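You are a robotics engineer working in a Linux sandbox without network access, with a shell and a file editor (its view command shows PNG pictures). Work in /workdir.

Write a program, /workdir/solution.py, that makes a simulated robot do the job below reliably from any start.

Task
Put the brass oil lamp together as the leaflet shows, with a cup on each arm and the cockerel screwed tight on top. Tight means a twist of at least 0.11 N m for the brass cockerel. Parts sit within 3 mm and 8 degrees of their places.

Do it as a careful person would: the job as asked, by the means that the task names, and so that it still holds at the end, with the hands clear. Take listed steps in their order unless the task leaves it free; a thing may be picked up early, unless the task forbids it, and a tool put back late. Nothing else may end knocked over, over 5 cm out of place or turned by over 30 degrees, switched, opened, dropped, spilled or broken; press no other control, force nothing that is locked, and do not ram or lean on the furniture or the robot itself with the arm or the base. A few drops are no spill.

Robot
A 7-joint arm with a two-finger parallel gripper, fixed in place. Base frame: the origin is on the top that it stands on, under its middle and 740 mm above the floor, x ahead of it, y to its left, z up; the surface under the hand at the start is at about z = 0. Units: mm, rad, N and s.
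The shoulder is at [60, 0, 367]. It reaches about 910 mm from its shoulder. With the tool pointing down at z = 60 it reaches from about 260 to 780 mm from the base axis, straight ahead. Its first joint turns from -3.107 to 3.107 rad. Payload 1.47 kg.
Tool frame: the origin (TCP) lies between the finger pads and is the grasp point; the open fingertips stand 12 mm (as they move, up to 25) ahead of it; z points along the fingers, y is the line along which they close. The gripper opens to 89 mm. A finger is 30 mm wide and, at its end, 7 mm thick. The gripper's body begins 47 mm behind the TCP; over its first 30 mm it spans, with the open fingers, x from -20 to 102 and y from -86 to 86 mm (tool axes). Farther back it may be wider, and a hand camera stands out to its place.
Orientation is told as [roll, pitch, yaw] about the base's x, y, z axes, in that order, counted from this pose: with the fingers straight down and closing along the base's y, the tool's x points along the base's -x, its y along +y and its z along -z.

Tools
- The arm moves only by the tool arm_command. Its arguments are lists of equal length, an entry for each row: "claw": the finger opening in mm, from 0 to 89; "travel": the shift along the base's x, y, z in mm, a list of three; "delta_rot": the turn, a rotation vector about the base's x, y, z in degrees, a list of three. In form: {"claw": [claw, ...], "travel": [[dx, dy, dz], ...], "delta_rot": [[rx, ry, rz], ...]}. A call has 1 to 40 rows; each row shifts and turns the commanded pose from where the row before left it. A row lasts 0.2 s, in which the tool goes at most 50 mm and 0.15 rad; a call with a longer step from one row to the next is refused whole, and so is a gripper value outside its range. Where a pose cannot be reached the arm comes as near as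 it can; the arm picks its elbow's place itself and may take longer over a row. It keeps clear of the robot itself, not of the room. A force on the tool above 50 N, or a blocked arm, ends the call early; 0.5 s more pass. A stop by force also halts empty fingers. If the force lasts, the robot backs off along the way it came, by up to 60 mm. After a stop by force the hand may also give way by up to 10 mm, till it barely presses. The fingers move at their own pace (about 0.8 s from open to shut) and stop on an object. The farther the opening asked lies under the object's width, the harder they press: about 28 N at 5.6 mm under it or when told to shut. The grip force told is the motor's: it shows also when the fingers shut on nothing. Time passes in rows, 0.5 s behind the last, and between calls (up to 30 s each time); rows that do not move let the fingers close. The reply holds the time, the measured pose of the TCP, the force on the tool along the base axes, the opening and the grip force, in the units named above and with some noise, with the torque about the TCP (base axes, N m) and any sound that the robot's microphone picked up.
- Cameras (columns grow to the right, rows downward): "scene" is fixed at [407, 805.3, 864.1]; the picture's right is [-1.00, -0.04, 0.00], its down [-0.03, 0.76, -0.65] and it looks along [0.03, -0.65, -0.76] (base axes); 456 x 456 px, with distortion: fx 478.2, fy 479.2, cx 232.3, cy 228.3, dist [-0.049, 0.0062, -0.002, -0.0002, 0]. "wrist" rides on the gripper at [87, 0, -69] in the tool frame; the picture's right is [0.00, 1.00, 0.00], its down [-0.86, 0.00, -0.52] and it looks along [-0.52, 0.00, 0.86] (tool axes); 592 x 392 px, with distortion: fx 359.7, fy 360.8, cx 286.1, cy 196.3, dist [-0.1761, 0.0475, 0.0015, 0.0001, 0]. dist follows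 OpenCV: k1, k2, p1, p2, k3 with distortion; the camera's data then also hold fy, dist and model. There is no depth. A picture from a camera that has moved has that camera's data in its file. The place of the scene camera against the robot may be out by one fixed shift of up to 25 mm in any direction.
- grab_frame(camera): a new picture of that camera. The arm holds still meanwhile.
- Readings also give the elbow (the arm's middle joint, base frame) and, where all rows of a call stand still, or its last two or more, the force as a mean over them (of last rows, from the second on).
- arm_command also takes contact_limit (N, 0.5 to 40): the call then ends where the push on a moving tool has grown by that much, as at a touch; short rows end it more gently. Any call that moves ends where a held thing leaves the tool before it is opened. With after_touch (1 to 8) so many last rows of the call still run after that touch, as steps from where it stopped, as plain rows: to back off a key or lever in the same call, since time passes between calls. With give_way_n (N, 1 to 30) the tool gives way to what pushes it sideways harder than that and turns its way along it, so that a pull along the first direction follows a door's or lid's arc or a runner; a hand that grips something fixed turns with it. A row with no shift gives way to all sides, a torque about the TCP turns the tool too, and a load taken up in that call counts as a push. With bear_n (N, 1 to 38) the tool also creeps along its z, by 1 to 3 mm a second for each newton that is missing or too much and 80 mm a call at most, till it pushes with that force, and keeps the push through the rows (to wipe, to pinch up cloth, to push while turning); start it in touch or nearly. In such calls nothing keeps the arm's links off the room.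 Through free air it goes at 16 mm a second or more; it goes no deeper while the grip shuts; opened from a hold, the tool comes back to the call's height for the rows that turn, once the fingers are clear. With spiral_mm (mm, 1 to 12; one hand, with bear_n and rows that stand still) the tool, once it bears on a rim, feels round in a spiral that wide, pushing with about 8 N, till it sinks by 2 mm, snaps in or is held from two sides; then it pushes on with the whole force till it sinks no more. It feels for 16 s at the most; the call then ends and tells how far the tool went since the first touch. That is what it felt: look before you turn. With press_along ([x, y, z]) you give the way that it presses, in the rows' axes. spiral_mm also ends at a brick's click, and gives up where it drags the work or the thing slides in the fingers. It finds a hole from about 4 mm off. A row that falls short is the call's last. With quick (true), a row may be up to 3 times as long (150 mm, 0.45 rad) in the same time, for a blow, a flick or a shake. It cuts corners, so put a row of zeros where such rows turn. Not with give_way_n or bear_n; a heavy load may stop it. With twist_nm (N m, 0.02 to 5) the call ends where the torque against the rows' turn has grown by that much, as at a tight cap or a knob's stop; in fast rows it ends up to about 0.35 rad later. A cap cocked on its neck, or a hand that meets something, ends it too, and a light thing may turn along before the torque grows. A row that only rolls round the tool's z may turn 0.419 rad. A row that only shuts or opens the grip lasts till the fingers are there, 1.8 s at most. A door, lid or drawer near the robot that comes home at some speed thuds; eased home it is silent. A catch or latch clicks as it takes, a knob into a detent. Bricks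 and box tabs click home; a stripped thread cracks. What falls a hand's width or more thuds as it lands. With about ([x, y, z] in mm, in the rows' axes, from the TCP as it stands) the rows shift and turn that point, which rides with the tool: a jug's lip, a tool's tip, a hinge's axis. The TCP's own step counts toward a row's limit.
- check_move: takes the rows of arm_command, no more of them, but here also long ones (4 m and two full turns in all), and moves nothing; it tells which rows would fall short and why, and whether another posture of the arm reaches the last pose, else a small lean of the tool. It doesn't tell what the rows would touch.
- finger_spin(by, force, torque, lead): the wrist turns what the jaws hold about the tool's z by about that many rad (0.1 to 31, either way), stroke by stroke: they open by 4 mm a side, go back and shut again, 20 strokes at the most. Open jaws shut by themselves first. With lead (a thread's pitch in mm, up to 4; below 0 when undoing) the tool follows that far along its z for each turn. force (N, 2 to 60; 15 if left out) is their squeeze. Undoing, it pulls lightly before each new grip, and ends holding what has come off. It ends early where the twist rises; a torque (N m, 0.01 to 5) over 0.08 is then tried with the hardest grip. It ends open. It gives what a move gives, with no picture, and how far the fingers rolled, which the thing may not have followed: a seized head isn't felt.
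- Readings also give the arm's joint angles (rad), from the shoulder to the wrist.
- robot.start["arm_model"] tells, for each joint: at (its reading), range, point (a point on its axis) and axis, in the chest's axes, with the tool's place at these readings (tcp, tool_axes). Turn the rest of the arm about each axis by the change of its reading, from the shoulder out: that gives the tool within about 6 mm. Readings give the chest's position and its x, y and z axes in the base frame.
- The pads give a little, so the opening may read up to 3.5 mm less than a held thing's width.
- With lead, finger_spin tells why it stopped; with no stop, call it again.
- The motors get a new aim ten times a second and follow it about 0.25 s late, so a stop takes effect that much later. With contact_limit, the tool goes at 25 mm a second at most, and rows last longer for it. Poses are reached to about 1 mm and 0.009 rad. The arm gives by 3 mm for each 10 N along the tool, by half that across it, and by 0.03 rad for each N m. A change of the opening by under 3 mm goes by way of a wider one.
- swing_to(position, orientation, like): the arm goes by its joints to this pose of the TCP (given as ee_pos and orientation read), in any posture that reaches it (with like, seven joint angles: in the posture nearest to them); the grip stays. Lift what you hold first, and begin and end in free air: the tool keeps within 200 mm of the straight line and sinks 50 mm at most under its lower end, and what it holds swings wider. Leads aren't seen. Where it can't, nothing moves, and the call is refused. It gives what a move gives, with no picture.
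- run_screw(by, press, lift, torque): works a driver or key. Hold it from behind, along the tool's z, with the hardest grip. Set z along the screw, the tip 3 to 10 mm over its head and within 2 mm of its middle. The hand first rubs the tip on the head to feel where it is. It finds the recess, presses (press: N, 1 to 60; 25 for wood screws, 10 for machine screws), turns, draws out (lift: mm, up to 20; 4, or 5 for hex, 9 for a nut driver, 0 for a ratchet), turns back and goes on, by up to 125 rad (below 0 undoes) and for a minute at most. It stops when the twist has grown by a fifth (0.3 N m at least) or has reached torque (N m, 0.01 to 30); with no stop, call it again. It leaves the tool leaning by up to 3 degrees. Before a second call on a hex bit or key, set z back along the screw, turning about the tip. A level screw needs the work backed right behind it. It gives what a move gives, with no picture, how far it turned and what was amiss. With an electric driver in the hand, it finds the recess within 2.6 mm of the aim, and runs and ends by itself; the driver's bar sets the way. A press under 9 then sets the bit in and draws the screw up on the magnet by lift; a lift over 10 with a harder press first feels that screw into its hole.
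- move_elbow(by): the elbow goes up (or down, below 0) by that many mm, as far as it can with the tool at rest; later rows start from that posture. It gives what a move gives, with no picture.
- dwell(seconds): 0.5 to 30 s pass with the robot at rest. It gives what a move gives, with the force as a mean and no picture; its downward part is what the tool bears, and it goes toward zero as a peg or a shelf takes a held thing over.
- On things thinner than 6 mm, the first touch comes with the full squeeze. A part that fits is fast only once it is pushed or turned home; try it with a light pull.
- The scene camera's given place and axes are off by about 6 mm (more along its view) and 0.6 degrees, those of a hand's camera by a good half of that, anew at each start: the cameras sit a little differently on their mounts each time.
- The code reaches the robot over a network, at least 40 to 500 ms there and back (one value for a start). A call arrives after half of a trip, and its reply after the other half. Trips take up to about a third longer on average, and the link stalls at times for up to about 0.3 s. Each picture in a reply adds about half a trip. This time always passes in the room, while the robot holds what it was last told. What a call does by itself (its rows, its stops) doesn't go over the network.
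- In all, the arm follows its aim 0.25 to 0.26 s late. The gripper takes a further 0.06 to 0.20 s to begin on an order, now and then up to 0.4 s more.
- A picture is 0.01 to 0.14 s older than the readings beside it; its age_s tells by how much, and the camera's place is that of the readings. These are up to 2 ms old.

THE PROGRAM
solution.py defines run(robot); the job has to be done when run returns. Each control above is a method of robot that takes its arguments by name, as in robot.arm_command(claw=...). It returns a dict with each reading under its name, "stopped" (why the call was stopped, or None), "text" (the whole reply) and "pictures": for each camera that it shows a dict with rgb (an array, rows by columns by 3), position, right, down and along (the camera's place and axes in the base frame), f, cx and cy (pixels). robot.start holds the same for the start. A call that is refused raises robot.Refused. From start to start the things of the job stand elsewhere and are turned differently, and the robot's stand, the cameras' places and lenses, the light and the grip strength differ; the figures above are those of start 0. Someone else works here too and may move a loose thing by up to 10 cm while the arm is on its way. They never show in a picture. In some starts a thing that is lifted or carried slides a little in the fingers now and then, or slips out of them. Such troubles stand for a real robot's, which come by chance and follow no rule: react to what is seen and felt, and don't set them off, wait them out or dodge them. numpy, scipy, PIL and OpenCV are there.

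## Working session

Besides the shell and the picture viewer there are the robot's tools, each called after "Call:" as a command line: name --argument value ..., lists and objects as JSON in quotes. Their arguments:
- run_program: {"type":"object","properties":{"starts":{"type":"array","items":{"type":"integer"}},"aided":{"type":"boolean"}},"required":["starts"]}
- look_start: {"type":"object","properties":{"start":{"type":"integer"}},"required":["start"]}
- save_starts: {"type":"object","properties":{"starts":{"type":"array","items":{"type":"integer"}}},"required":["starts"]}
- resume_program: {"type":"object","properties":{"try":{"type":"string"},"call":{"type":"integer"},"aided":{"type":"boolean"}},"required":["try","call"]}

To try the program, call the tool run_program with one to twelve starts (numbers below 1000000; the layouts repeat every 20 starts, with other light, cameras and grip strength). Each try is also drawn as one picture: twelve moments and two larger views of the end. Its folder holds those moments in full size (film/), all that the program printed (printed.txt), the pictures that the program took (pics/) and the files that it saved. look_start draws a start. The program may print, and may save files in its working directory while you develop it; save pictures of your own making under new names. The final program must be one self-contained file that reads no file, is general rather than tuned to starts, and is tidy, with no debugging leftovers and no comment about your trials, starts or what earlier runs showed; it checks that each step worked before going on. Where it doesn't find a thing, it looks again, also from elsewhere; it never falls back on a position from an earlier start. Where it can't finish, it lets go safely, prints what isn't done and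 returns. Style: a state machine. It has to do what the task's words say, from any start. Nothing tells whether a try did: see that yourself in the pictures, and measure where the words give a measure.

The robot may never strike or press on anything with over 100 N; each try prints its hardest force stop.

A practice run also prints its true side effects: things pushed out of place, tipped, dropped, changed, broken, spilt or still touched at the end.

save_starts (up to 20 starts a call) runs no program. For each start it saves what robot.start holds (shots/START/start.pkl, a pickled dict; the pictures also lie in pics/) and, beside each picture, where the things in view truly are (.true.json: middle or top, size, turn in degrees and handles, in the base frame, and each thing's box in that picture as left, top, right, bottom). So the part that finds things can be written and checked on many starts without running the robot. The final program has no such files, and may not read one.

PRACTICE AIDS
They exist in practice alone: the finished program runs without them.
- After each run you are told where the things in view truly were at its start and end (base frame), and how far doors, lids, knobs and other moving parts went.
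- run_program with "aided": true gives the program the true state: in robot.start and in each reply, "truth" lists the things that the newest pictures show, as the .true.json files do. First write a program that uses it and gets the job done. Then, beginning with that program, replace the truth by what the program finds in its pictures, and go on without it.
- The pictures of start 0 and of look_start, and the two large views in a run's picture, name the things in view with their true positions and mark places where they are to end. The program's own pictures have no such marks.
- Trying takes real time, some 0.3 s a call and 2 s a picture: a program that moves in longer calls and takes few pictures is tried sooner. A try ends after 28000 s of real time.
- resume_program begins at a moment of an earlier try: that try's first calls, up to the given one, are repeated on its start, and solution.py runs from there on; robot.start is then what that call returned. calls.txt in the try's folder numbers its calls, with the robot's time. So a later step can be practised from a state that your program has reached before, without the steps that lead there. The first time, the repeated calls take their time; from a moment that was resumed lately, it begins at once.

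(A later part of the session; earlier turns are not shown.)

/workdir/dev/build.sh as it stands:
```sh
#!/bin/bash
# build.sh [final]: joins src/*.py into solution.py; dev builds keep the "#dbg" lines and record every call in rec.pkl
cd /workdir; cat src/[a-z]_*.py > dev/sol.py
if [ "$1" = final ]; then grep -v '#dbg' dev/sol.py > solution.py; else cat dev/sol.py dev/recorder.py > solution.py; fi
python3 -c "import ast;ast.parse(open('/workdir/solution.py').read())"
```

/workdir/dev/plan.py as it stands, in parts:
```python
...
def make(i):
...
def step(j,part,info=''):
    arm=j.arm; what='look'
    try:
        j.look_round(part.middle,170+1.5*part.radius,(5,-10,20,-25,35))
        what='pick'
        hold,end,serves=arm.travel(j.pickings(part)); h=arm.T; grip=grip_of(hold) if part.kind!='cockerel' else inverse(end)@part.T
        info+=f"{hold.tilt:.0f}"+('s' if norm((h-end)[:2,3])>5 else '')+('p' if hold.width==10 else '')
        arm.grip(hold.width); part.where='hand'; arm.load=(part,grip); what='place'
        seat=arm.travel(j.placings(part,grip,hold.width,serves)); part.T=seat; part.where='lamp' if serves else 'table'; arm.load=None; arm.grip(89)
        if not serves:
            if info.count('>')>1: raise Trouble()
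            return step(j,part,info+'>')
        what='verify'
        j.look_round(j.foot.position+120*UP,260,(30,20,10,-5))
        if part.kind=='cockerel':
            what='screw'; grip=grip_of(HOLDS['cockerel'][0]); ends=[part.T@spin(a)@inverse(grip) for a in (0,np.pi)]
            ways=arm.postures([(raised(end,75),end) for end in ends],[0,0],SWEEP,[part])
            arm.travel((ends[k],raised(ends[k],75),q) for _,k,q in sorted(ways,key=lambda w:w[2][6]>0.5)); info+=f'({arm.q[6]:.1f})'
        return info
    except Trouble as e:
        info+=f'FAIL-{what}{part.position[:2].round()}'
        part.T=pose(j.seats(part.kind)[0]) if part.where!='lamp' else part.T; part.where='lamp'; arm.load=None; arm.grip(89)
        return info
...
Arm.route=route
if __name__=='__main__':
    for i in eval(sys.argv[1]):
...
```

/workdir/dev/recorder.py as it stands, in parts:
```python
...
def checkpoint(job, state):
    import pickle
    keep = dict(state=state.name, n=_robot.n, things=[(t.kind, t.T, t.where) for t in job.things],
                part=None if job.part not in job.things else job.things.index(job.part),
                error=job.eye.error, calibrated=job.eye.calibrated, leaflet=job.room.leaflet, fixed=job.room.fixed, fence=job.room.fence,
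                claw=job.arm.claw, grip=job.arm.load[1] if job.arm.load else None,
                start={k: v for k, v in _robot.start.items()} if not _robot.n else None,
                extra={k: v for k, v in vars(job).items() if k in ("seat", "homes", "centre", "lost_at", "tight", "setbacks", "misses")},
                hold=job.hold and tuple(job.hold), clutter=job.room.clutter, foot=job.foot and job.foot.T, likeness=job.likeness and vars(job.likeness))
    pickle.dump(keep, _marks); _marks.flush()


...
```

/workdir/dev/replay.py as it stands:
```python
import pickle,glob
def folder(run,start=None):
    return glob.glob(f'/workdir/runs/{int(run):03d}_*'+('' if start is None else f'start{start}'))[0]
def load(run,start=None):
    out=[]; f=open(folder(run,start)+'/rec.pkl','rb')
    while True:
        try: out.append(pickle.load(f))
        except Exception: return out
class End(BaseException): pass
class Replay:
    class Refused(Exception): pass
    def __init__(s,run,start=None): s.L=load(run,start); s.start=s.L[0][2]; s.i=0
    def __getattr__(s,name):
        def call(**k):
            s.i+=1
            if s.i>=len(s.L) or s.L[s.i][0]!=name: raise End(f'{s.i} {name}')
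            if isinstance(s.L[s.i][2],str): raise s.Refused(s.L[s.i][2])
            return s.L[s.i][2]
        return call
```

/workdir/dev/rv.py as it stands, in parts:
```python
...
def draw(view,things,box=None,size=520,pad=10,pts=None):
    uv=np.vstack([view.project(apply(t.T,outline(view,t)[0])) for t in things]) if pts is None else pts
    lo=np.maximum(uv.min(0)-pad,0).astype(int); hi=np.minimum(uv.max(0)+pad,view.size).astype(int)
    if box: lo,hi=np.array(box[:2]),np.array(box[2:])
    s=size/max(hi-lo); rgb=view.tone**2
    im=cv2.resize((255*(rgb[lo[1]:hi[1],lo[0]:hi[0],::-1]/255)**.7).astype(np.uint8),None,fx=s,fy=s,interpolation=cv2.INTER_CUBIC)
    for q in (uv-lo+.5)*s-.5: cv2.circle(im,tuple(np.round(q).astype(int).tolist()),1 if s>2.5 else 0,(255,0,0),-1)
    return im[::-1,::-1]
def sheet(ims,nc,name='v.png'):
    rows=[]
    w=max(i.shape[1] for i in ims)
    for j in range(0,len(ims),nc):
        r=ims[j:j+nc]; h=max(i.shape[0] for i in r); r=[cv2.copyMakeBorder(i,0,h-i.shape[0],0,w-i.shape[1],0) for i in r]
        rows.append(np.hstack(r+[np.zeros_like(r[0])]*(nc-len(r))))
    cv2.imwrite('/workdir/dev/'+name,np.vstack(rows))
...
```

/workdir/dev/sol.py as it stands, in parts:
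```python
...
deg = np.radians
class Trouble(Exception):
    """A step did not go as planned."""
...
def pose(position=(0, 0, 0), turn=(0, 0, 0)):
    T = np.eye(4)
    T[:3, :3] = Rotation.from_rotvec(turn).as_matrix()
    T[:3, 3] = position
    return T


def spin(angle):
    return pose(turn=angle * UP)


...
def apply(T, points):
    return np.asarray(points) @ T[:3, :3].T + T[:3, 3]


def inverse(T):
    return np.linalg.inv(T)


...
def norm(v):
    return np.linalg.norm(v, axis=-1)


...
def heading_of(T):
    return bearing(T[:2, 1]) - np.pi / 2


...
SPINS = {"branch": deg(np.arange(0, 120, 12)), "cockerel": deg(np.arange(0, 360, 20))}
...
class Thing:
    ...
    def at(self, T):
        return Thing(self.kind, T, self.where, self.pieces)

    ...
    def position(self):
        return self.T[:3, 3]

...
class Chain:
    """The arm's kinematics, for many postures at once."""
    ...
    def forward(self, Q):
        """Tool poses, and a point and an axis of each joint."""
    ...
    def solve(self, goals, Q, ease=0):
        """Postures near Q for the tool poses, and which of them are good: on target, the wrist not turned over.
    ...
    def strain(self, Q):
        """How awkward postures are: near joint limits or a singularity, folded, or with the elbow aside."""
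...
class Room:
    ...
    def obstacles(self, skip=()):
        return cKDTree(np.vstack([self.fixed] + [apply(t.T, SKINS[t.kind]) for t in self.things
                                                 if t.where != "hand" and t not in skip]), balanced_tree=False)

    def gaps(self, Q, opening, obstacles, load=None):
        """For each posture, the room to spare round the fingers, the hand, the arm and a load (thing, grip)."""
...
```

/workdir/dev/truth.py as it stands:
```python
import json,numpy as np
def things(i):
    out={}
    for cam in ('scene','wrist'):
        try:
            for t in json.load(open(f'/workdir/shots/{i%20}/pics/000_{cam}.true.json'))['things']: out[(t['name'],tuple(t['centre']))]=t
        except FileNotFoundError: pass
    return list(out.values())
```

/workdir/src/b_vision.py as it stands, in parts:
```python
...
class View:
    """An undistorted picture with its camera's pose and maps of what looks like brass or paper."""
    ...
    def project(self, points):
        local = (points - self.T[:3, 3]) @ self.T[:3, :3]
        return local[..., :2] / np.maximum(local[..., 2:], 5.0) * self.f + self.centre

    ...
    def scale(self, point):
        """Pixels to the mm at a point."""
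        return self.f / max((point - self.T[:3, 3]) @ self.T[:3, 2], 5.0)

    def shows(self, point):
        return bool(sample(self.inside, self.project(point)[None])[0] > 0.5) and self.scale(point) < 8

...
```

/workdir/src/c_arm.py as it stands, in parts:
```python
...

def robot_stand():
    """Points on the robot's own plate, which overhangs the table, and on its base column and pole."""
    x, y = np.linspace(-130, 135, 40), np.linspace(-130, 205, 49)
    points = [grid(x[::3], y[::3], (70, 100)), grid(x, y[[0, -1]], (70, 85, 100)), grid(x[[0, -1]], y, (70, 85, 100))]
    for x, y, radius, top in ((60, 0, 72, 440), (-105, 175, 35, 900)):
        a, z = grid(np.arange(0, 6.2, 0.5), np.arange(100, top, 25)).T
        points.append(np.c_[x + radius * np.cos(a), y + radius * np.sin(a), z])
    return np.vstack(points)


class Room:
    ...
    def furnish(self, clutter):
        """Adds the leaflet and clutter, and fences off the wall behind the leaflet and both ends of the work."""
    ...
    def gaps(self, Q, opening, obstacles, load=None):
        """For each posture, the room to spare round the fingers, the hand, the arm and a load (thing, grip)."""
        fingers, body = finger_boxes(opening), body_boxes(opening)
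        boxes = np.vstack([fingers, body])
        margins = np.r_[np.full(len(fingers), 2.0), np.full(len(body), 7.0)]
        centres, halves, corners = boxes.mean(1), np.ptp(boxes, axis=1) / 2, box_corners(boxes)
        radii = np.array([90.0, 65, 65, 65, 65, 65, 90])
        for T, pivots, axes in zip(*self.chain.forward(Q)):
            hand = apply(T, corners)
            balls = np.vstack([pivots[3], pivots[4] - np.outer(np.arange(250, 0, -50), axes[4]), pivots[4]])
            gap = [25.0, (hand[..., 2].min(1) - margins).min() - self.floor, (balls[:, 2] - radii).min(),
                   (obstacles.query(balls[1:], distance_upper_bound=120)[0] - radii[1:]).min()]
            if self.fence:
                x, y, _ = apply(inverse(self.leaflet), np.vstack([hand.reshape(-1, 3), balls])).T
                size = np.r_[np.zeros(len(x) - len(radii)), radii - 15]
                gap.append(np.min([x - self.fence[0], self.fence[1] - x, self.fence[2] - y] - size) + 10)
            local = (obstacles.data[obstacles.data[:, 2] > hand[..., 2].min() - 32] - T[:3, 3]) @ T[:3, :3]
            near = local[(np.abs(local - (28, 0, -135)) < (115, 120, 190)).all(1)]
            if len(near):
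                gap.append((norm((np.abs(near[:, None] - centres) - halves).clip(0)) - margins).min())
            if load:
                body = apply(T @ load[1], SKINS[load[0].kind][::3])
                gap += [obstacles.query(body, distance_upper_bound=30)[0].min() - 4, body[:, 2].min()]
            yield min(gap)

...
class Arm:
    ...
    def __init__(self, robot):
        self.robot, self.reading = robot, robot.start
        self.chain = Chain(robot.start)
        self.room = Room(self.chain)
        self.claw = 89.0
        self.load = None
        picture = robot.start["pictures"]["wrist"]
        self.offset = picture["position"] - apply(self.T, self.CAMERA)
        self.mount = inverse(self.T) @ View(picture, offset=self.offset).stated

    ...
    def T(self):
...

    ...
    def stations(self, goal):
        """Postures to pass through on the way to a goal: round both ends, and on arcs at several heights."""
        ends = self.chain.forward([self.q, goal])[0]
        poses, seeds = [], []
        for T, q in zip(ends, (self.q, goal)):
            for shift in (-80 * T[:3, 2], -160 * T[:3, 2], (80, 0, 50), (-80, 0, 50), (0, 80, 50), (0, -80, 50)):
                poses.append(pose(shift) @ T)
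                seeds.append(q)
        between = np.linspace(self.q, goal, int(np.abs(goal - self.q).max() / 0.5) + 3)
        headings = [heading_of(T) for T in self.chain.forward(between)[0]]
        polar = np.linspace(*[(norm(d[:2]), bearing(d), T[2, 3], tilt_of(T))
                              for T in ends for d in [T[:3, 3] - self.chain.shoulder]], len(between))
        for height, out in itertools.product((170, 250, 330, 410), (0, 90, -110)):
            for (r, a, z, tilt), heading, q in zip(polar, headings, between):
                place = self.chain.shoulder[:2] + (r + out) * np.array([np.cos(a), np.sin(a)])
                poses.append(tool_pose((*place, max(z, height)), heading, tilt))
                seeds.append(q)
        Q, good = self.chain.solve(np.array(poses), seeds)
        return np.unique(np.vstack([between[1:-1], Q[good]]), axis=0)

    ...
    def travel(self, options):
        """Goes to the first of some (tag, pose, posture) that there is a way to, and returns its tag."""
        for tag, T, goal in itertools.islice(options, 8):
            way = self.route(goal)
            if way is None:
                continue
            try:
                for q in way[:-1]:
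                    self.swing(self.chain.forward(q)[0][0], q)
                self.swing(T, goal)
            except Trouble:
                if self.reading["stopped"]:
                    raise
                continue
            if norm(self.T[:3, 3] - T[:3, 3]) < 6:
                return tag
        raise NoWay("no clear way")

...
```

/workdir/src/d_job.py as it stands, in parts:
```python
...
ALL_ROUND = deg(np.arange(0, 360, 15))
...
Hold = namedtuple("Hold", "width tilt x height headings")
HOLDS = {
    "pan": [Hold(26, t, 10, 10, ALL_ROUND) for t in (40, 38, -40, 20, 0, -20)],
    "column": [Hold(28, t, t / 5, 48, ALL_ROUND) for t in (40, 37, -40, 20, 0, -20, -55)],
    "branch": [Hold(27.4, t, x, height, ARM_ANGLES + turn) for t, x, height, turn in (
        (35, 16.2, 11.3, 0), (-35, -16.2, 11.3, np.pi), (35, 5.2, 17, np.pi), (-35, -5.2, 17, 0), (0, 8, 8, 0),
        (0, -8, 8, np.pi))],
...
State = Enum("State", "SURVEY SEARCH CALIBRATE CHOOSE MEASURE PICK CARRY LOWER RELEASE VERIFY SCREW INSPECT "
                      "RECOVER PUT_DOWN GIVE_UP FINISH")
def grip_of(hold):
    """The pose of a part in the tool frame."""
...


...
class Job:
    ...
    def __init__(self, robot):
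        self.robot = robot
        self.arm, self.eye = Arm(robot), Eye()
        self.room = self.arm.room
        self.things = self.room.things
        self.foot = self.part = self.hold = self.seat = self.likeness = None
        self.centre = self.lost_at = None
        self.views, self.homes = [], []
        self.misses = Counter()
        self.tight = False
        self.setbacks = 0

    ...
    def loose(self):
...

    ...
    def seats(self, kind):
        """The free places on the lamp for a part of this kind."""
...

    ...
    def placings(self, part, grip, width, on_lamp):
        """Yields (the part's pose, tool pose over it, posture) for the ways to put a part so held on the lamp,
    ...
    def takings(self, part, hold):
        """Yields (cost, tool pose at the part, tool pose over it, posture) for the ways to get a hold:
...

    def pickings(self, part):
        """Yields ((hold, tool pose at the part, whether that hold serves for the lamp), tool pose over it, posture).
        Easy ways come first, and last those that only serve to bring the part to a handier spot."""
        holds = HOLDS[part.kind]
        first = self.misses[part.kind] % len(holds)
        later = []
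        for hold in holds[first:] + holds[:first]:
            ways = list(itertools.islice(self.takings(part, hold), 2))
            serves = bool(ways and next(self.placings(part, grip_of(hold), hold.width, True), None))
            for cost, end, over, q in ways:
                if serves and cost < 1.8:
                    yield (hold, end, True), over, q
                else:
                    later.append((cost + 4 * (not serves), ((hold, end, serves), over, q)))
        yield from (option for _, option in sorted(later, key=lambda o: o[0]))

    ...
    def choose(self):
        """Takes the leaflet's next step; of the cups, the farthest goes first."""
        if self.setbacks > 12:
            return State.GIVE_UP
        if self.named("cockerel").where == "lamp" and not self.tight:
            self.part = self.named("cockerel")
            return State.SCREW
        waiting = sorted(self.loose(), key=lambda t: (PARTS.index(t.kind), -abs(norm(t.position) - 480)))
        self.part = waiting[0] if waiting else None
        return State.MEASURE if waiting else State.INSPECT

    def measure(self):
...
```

View /workdir/dev/v.png

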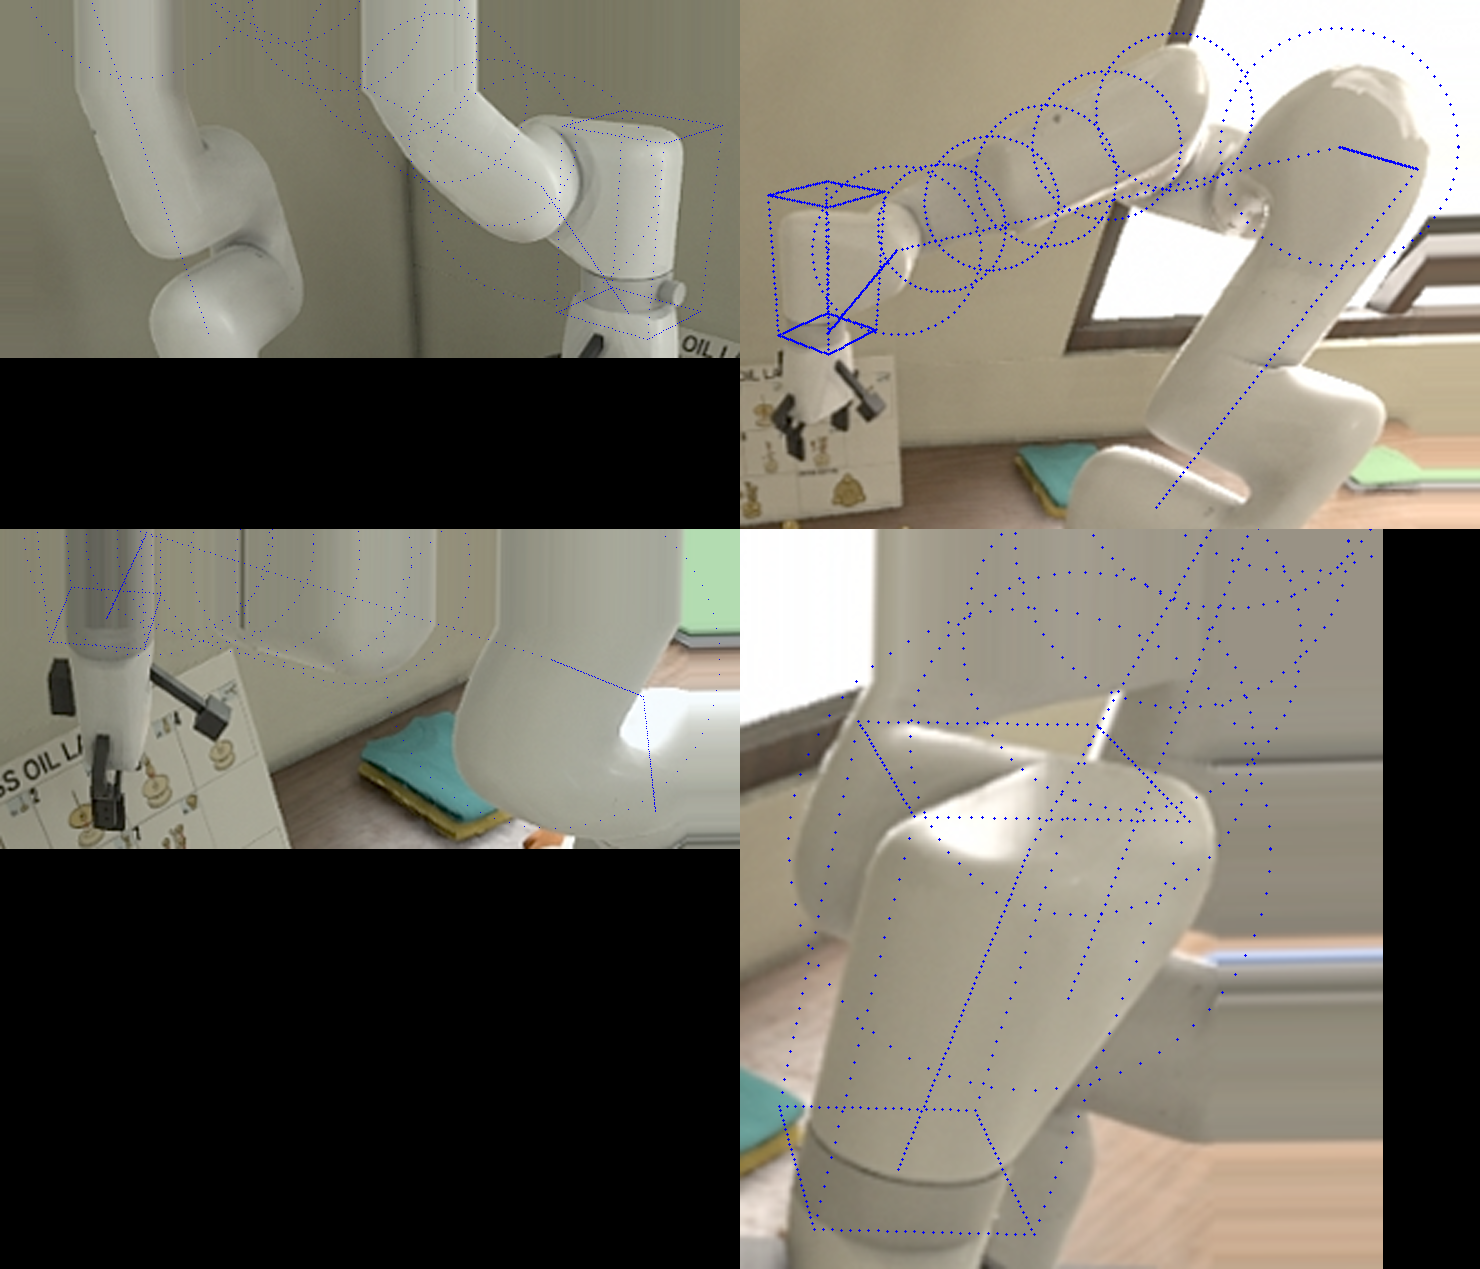

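```bash
cd /workdir; python3 - <<'EOF'
p='src/c_arm.py'; s=open(p).read()
s=s.replace("        self.claw = 89.0\n        self.load = None\n","        self.claw = 89.0\n        self.load = None\n        self.trail = []\n")
s=s.replace('''        """Postures to pass through on the way to a goal: round both ends, and on arcs at several heights."""''','''        """Postures to pass through on the way to a goal: round both ends, on arcs at several heights,
        and back along the way that the arm came."""''')
s=s.replace("np.vstack([between[1:-1], Q[good]])","np.vstack([between[1:-1], Q[good], *self.trail])")
s=s.replace('''            try:
                for q in way[:-1]:
''','''            self.trail = self.trail[-4:] + [self.q] + way[:-1]
            try:
                for q in way[:-1]:
''')
open(p,'w').write(s)
p='src/d_job.py'; s=open(p).read()
s=s.replace('''    def pickings(self, part):''','''    def can_take(self, part):
        return any(next(self.takings(part, hold), None) for hold in HOLDS[part.kind])

    def cut_off_by(self, part):
        """A loose part that can be taken now, but no longer with this one on the lamp, however it sits there."""
        known = list(self.things)
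        placed = [part.at(pose(seat) @ spin(a)) for seat in self.seats(part.kind) for a in SPINS.get(part.kind, [0])[::3]]
        for later in self.loose():
            if later is not part:
                self.things[:] = [t for t in known if t is not part] + placed
                cut_off = not self.can_take(later)
                self.things[:] = known
                if cut_off and self.can_take(later):
                    return later
        return None

    def pickings(self, part):''')
s=s.replace('''        self.part = waiting[0] if waiting else None
        return State.MEASURE if waiting else State.INSPECT
''','''        if not waiting:
            return State.INSPECT
        self.part = self.cut_off_by(waiting[0]) or waiting[0]
        self.early = self.part is not waiting[0]
        return State.MEASURE
''')
s=s.replace('''serves = bool(ways and next(self.placings(part, grip_of(hold), hold.width, True), None))''','''serves = bool(ways and not self.early and next(self.placings(part, grip_of(hold), hold.width, True), None))''')
s=s.replace("        self.tight = False\n","        self.early = self.tight = False\n")
s=s.replace('''        """Takes the leaflet's next step; of the cups, the farthest goes first."""''','''        """Takes the leaflet's next step, but first moves any part that this step would put out of reach."""''')
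open(p,'w').write(s)
p='dev/recorder.py'; s=open(p).read()
s=s.replace('"tight", "setbacks"','"tight", "early", "setbacks"')
open(p,'w').write(s)
p='dev/plan.py'; s=open(p).read()
old=s[s.index("if __name__"):]
new='''def jiggle(j,seed):
    """every part is shifted by up to 100 mm to a free place on the table"""
    rng=np.random.default_rng(seed); L=j.room.leaflet
    for t in [j.foot]+j.loose():
        for _ in range(100):
            a=rng.uniform(0,6.28); T=pose(t.position+rng.uniform(30,100)*np.array([np.cos(a),np.sin(a),0]))@spin(rng.uniform(0,6.28)); p=T[:3,3]
            if all(norm(p-o.position)>o.radius+t.radius+20 for o in j.things if o is not t) and (420 if t is j.foot else 190)<norm(p)<(650 if t is j.foot else 880) and norm(((np.abs(p[:2]-(2,38))-(133,168))).clip(0))>(15 if t.kind=='cup' else t.radius+10) and (L is None or apply(inverse(L),p)[1]<-t.radius-15):
                t.T=T; break
    j.homes=[t.position.copy() for t in j.things]
    if L is not None: j.room.furnish(np.zeros((0,3)))
if __name__=='__main__':
    for i in eval(sys.argv[1]):
        j=make(i%20); NR[0]=0; out=[]; t0=time.time(); j.tight=True
        if i>=20: jiggle(j,i)
        while j.choose() is State.MEASURE and len(out)<14:
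            part=j.part; out.append(part.kind[:3]+' '+step(j,part))
        print(i,'L' if j.room.leaflet is not None else '-',' | '.join(out),f'{time.time()-t0:.0f}s noroute {NR[0]}',flush=True)
'''
s=s.replace(old,new).replace('''            if info.count('>')>1: raise Trouble()
            return step(j,part,info+'>')''','''            return info+('>>' if j.early else '>')''')
open(p,'w').write(s)
EOF
dev/build.sh; cd dev; export OMP_NUM_THREADS=1 OPENBLAS_NUM_THREADS=1; (python3 plan.py '[18,38,58,11]' > p0.txt 2>&1 & python3 plan.py '[9,20,23,26]' > p1.txt 2>&1; wait); cat p0.txt p1.txt
```

```text
18 L pan 40 | col 40 | bra 35 | bea 15 | coc 15(-2.4) | cup FAIL-pick[ 847. -277.] | cup 15 | cup FAIL-pick[ 735. -191.] 51s noroute 8
38 L pan 40 | col 40 | bra 35 | bea 15 | coc 0(-0.9) | cup 30 | cup 30 | cup 15 63s noroute 0
58 L pan 40 | col 40 | bra 35 | bea 15 | coc 0(-1.8) | cup 30 | cup 15 | cup 15 63s noroute 0
11 L pan 40 | col 40 | bra 35 | bea 15 | coc 0(-2.0) | cup 30 | cup 15 | cup 15> | cup 0 58s noroute 0
9 - pan 40 | col 40 | bra 35 | bea 15 | coc -45s(-2.1) | cup 15 | cup 15 | cup 15 32s noroute 0
20 L pan 40 | col 40 | bra 35 | bea 15 | coc 0(-0.6) | cup 30 | cup 15 | cup 15 33s noroute 0
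23 L pan 40 | col 40 | bra 35 | bea 15 | coc 0(-2.2) | cup 15 | cup 15 | cup 15 51s noroute 0
26 L pan 40 | col 40 | bra 35 | bea 15 | coc 0(-0.1) | cup 30 | cup 15 | cup 15 57s noroute 0
```

```bash
cd /workdir/dev; cat > t3.py <<'EOF'
from plan import *
j=make(18)
part=[t for t in j.things if t.kind=='cup' and t.position[0]>800][0]
for hold in HOLDS['cup']+[Hold(46,t,t/5,20,ALL_ROUND) for t in (25,35,-25,-35,-40)]:
    ends=[part.T@spin(h)@inverse(grip_of(hold)) for h in deg(np.arange(0,360,5))]
    seeds=np.array([[-a-0.33,1.0,a,0.6,0,1.0,roll] for a in (0,0.9,-0.9) for roll in (-2,0,2)])
    which=np.repeat(np.arange(len(ends)),len(seeds))
    Q,good=j.arm.chain.solve(np.array(ends)[which],np.tile(seeds,(len(ends),1)),ease=30)
    Q=Q[good]
    if len(Q):
        g=np.array(list(j.room.gaps(Q,66,j.room.obstacles([part])))); s=j.arm.chain.strain(Q); k=np.argsort(-g)[:2]
        P=j.arm.chain.forward(Q)[1]
        print(hold.tilt,len(Q),[(g[i].round(),s[i].round(1),round(np.degrees(heading_of(ends[which[good][i]]))),Q[i],P[i,4].round()) for i in k[:1]])
    else: print(hold.tilt,'no IK')
EOF
export OMP_NUM_THREADS=1 OPENBLAS_NUM_THREADS=1; python3 t3.py
```

```text
15 no IK
0 no IK
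30 no IK
-15 no IK
-30 no IK
40 67 [(np.float64(-23.0), np.float64(2.7), 6, array([-0.43,  1.59,  0.17,  0.52,  0.44,  0.47,  2.21]), array([ 640., -238.,  202.]))]
-45 116 [(np.float64(-19.0), np.float64(1.9), -169, array([-0.52,  1.58,  0.38,  0.58,  0.4 ,  0.43, -1.15]), array([ 631., -248.,  195.]))]
-55 129 [(np.float64(-11.0), np.float64(1.8), -164, array([-0.45,  1.59,  0.07,  0.55,  1.22,  0.57, -1.69]), array([ 625., -262.,  191.]))]
25 no IK
35 43 [(np.float64(-25.0), np.float64(4.3), -24, array([-0.12,  1.65, -0.74,  0.52,  0.95,  0.51,  2.98]), array([ 660., -180.,  202.]))]
-25 no IK
-35 63 [(np.float64(-27.0), np.float64(3.4), -214, array([-0.26,  1.6 , -0.2 ,  0.48, -0.05,  0.48,  0.44]), array([ 659., -189.,  205.]))]
-40 99 [(np.float64(-21.0), np.float64(2.4), -174, array([-0.49,  1.59,  0.37,  0.55,  0.15,  0.44, -0.83]), array([ 636., -242.,  199.]))]
```

```bash
cd /workdir/dev; cat > t4.py <<'EOF'
from rv import *
import json
ims=[]
for i in range(20):
    s=pickle.load(open(f'/workdir/shots/{i}/start.pkl','rb')); v=View(s['pictures']['scene']); ch=Chain(s)
    T,P,A=[x[0] for x in ch.forward(s['joint angles'])]
    if not (v.shows(P[4]) and v.shows(P[4]-80*A[4])) or v.scale(P[4])<0.45: continue
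    model=[(P[4]-d*A[4],50) for d in (250,200,150,100,50,0)]
    side=[(P[4]-d*A[4]+o*A[5],r) for d,o,r in ((0,55,48),(55,50,48),(105,25,48))]
    a=np.linspace(0,6.28,60)
    ring=lambda M:np.vstack([v.project(b)+r*v.scale(b)*np.c_[np.cos(a),np.sin(a)] for b,r in M])
    c=v.project(P[4]-60*A[4]); h=190*v.scale(P[4]); box=np.r_[np.maximum(c-h,0),np.minimum(c+h,v.size)].astype(int).tolist()
    im=draw(v,[],size=480,box=box,pts=ring(model))[::-1,::-1].copy(); sc=480/max(box[2]-box[0],box[3]-box[1])
    for q in (ring(side)-box[:2]+.5)*sc: cv2.circle(im,tuple(q.astype(int).tolist()),1,(0,0,255),-1)
    ims.append(im)
print(len(ims)); sheet(ims[:9],3)
EOF
python3 t4.py
```

```text
7
```

View /workdir/dev/v.png

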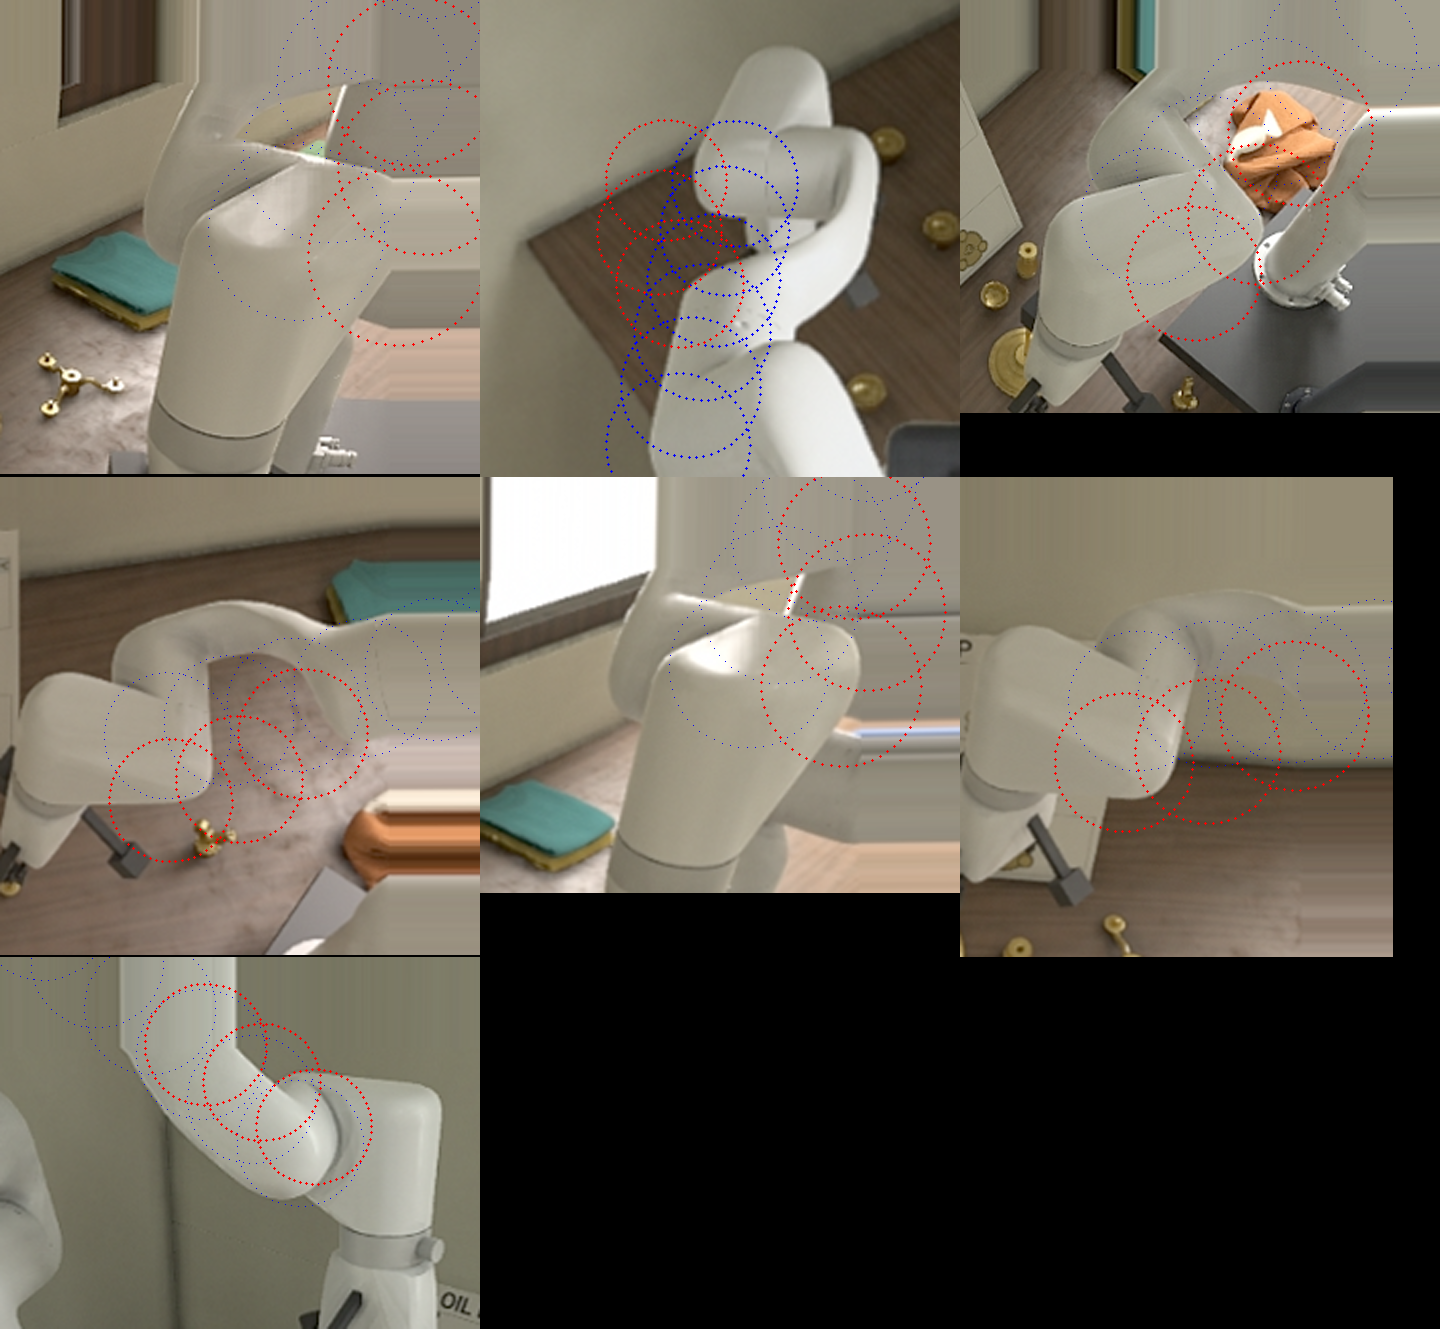

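```bash
cd /workdir; python3 - <<'EOF'
p='src/c_arm.py'; s=open(p).read()
s=s.replace('''        radii = np.array([90.0, 65, 65, 65, 65, 65, 90])
''','''        radii = np.r_[95, 55, FOREARM[:, 2]]
''')
s=s.replace('''            balls = np.vstack([pivots[3], pivots[4] - np.outer(np.arange(250, 0, -50), axes[4]), pivots[4]])
''','''            balls = np.vstack([pivots[3], pivots[5:].mean(0), pivots[4] - FOREARM[:, :2] @ axes[4:6]])
''')
s=s.replace("(obstacles.query(balls[1:], distance_upper_bound=120)[0] - radii[1:]).min()]","(obstacles.query(balls, distance_upper_bound=120)[0] - radii).min()]")
s=s.replace('''def robot_stand():''','''# Balls that cover the forearm: how far back from the wrist, how far aside along the sixth joint's axis, radius.
FOREARM = np.array([(300, 0, 62), (250, 0, 58), (200, 0, 54), (150, 0, 52), (110, 30, 50), (60, 65, 48), (0, 70, 50),
                    (0, 0, 54)], float)


def robot_stand():''')
open(p,'w').write(s)
EOF
dev/build.sh; cd dev; export OMP_NUM_THREADS=1 OPENBLAS_NUM_THREADS=1; python3 t3.py | grep -v 'no IK'; python3 plan.py '[18]'
```

```text
40 67 [(np.float64(10.0), np.float64(1.5), -14, array([-0.64,  1.61,  0.73,  0.69, -1.1 ,  0.35, -2.85]), array([ 625., -245.,  185.]))]
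-45 116 [(np.float64(16.0), np.float64(2.3), -169, array([-0.41,  1.59,  0.03,  0.52,  0.87,  0.52, -1.27]), array([ 637., -244.,  201.]))]
-55 129 [(np.float64(8.0), np.float64(1.3), -234, array([-0.14,  1.58, -0.36,  0.61, -0.9 ,  0.46,  1.65]), array([ 662., -151.,  188.]))]
35 43 [(np.float64(5.0), np.float64(2.6), -9, array([-0.27,  1.59, -0.27,  0.51,  0.65,  0.49,  2.63]), array([ 652., -208.,  207.]))]
-35 63 [(np.float64(12.0), np.float64(4.0), -184, array([-0.41,  1.62,  0.2 ,  0.45,  0.07,  0.5 , -0.47]), array([ 645., -229.,  206.]))]
-40 99 [(np.float64(15.0), np.float64(2.4), -174, array([-0.49,  1.59,  0.37,  0.55,  0.15,  0.44, -0.83]), array([ 636., -242.,  199.]))]
18 L pan 40 | col 40 | cup -55>> | bra 35 | bea 15 | coc 15(-2.4) | cup 15 | cup 15 | cup 15 62s noroute 0
```

```bash
cd /workdir; dev/build.sh; grep -n "def cut_off_by\|FOREARM = " solution.py
```

```text
704:FOREARM = np.array([(300, 0, 62), (250, 0, 58), (200, 0, 54), (150, 0, 52), (110, 30, 50), (60, 65, 48), (0, 70, 50),
1212:    def cut_off_by(self, part):
```

Call:
run_program --starts '[18,9]'

```text
start 18: the program ran to its end; ended at 799 s after 367 calls; force stops 0; side effects: none; picture: runs/012_start18/film.png
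truly, at the start (base frame, mm): lamp foot middle [591.0, -188.0, 102.0], turned 12.0 degrees; drip pan middle [332.0, -246.0, 11.0], turned 107.0 degrees; tall column middle [220.0, -385.0, 33.0], turned -66.0 degrees; three-armed branch middle [139.0, -264.0, 13.0], turned -10.0 degrees; oil cup middle [847.0, -277.0, 17.0], turned 101.0 degrees; oil cup middle [731.0, -311.0, 17.0], turned 167.0 degrees; oil cup middle [735.0, -191.0, 17.0], turned -144.0 degrees; round bead middle [435.0, -79.0, 18.0], turned 108.0 degrees; brass cockerel middle [311.0, -19.0, 34.0], turned 79.0 degrees; leaflet middle [496.0, -480.0, 133.0], turned 172.0 degrees
truly, at the end (base frame, mm): lamp foot middle [590.0, -188.0, 102.0], turned 12.0 degrees; drip pan middle [590.0, -187.0, 51.0], turned 40.0 degrees; tall column middle [591.0, -188.0, 95.0], turned -42.0 degrees; three-armed branch middle [574.0, -188.0, 141.0], turned 89.0 degrees; oil cup middle [526.0, -187.0, 155.0], turned -69.0 degrees; oil cup middle [621.0, -245.0, 155.0], turned -121.0 degrees; oil cup middle [623.0, -134.0, 155.0], turned 172.0 degrees; round bead middle [590.0, -188.0, 172.0], turned -165.0 degrees; brass cockerel middle [591.0, -189.0, 224.0], turned 106.0 degrees; leaflet middle [496.0, -480.0, 133.0], turned 172.0 degrees
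The lamp is assembled.

start 9: the program ran to its end; ended at 722 s after 320 calls; force stops 0; side effects: none; picture: runs/012_start9/film.png
truly, at the start (base frame, mm): lamp foot middle [276.0, 365.0, 102.0], turned -90.0 degrees; drip pan middle [339.0, 599.0, 11.0], turned 10.0 degrees; tall column middle [393.0, 240.0, 33.0], turned -65.0 degrees; three-armed branch middle [92.0, 382.0, 13.0], turned -83.0 degrees; oil cup middle [389.0, 323.0, 17.0], turned -13.0 degrees; oil cup middle [213.0, 545.0, 17.0], turned 50.0 degrees; oil cup middle [161.0, 712.0, 17.0], turned -147.0 degrees; round bead middle [88.0, 512.0, 18.0], turned -143.0 degrees; brass cockerel middle [49.0, 240.0, 34.0], turned -39.0 degrees
truly, at the end (base frame, mm): lamp foot middle [277.0, 365.0, 102.0], turned -90.0 degrees; drip pan middle [277.0, 365.0, 51.0], turned 60.0 degrees; tall column middle [277.0, 366.0, 95.0], turned -25.0 degrees; three-armed branch middle [293.0, 369.0, 141.0], turned -74.0 degrees; oil cup middle [263.0, 303.0, 155.0], turned -49.0 degrees; oil cup middle [231.0, 409.0, 155.0], turned 165.0 degrees; oil cup middle [339.0, 383.0, 155.0], turned -92.0 degrees; round bead middle [277.0, 365.0, 172.0], turned 178.0 degrees; brass cockerel middle [278.0, 365.0, 224.0], turned 164.0 degrees
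The lamp is assembled.
```

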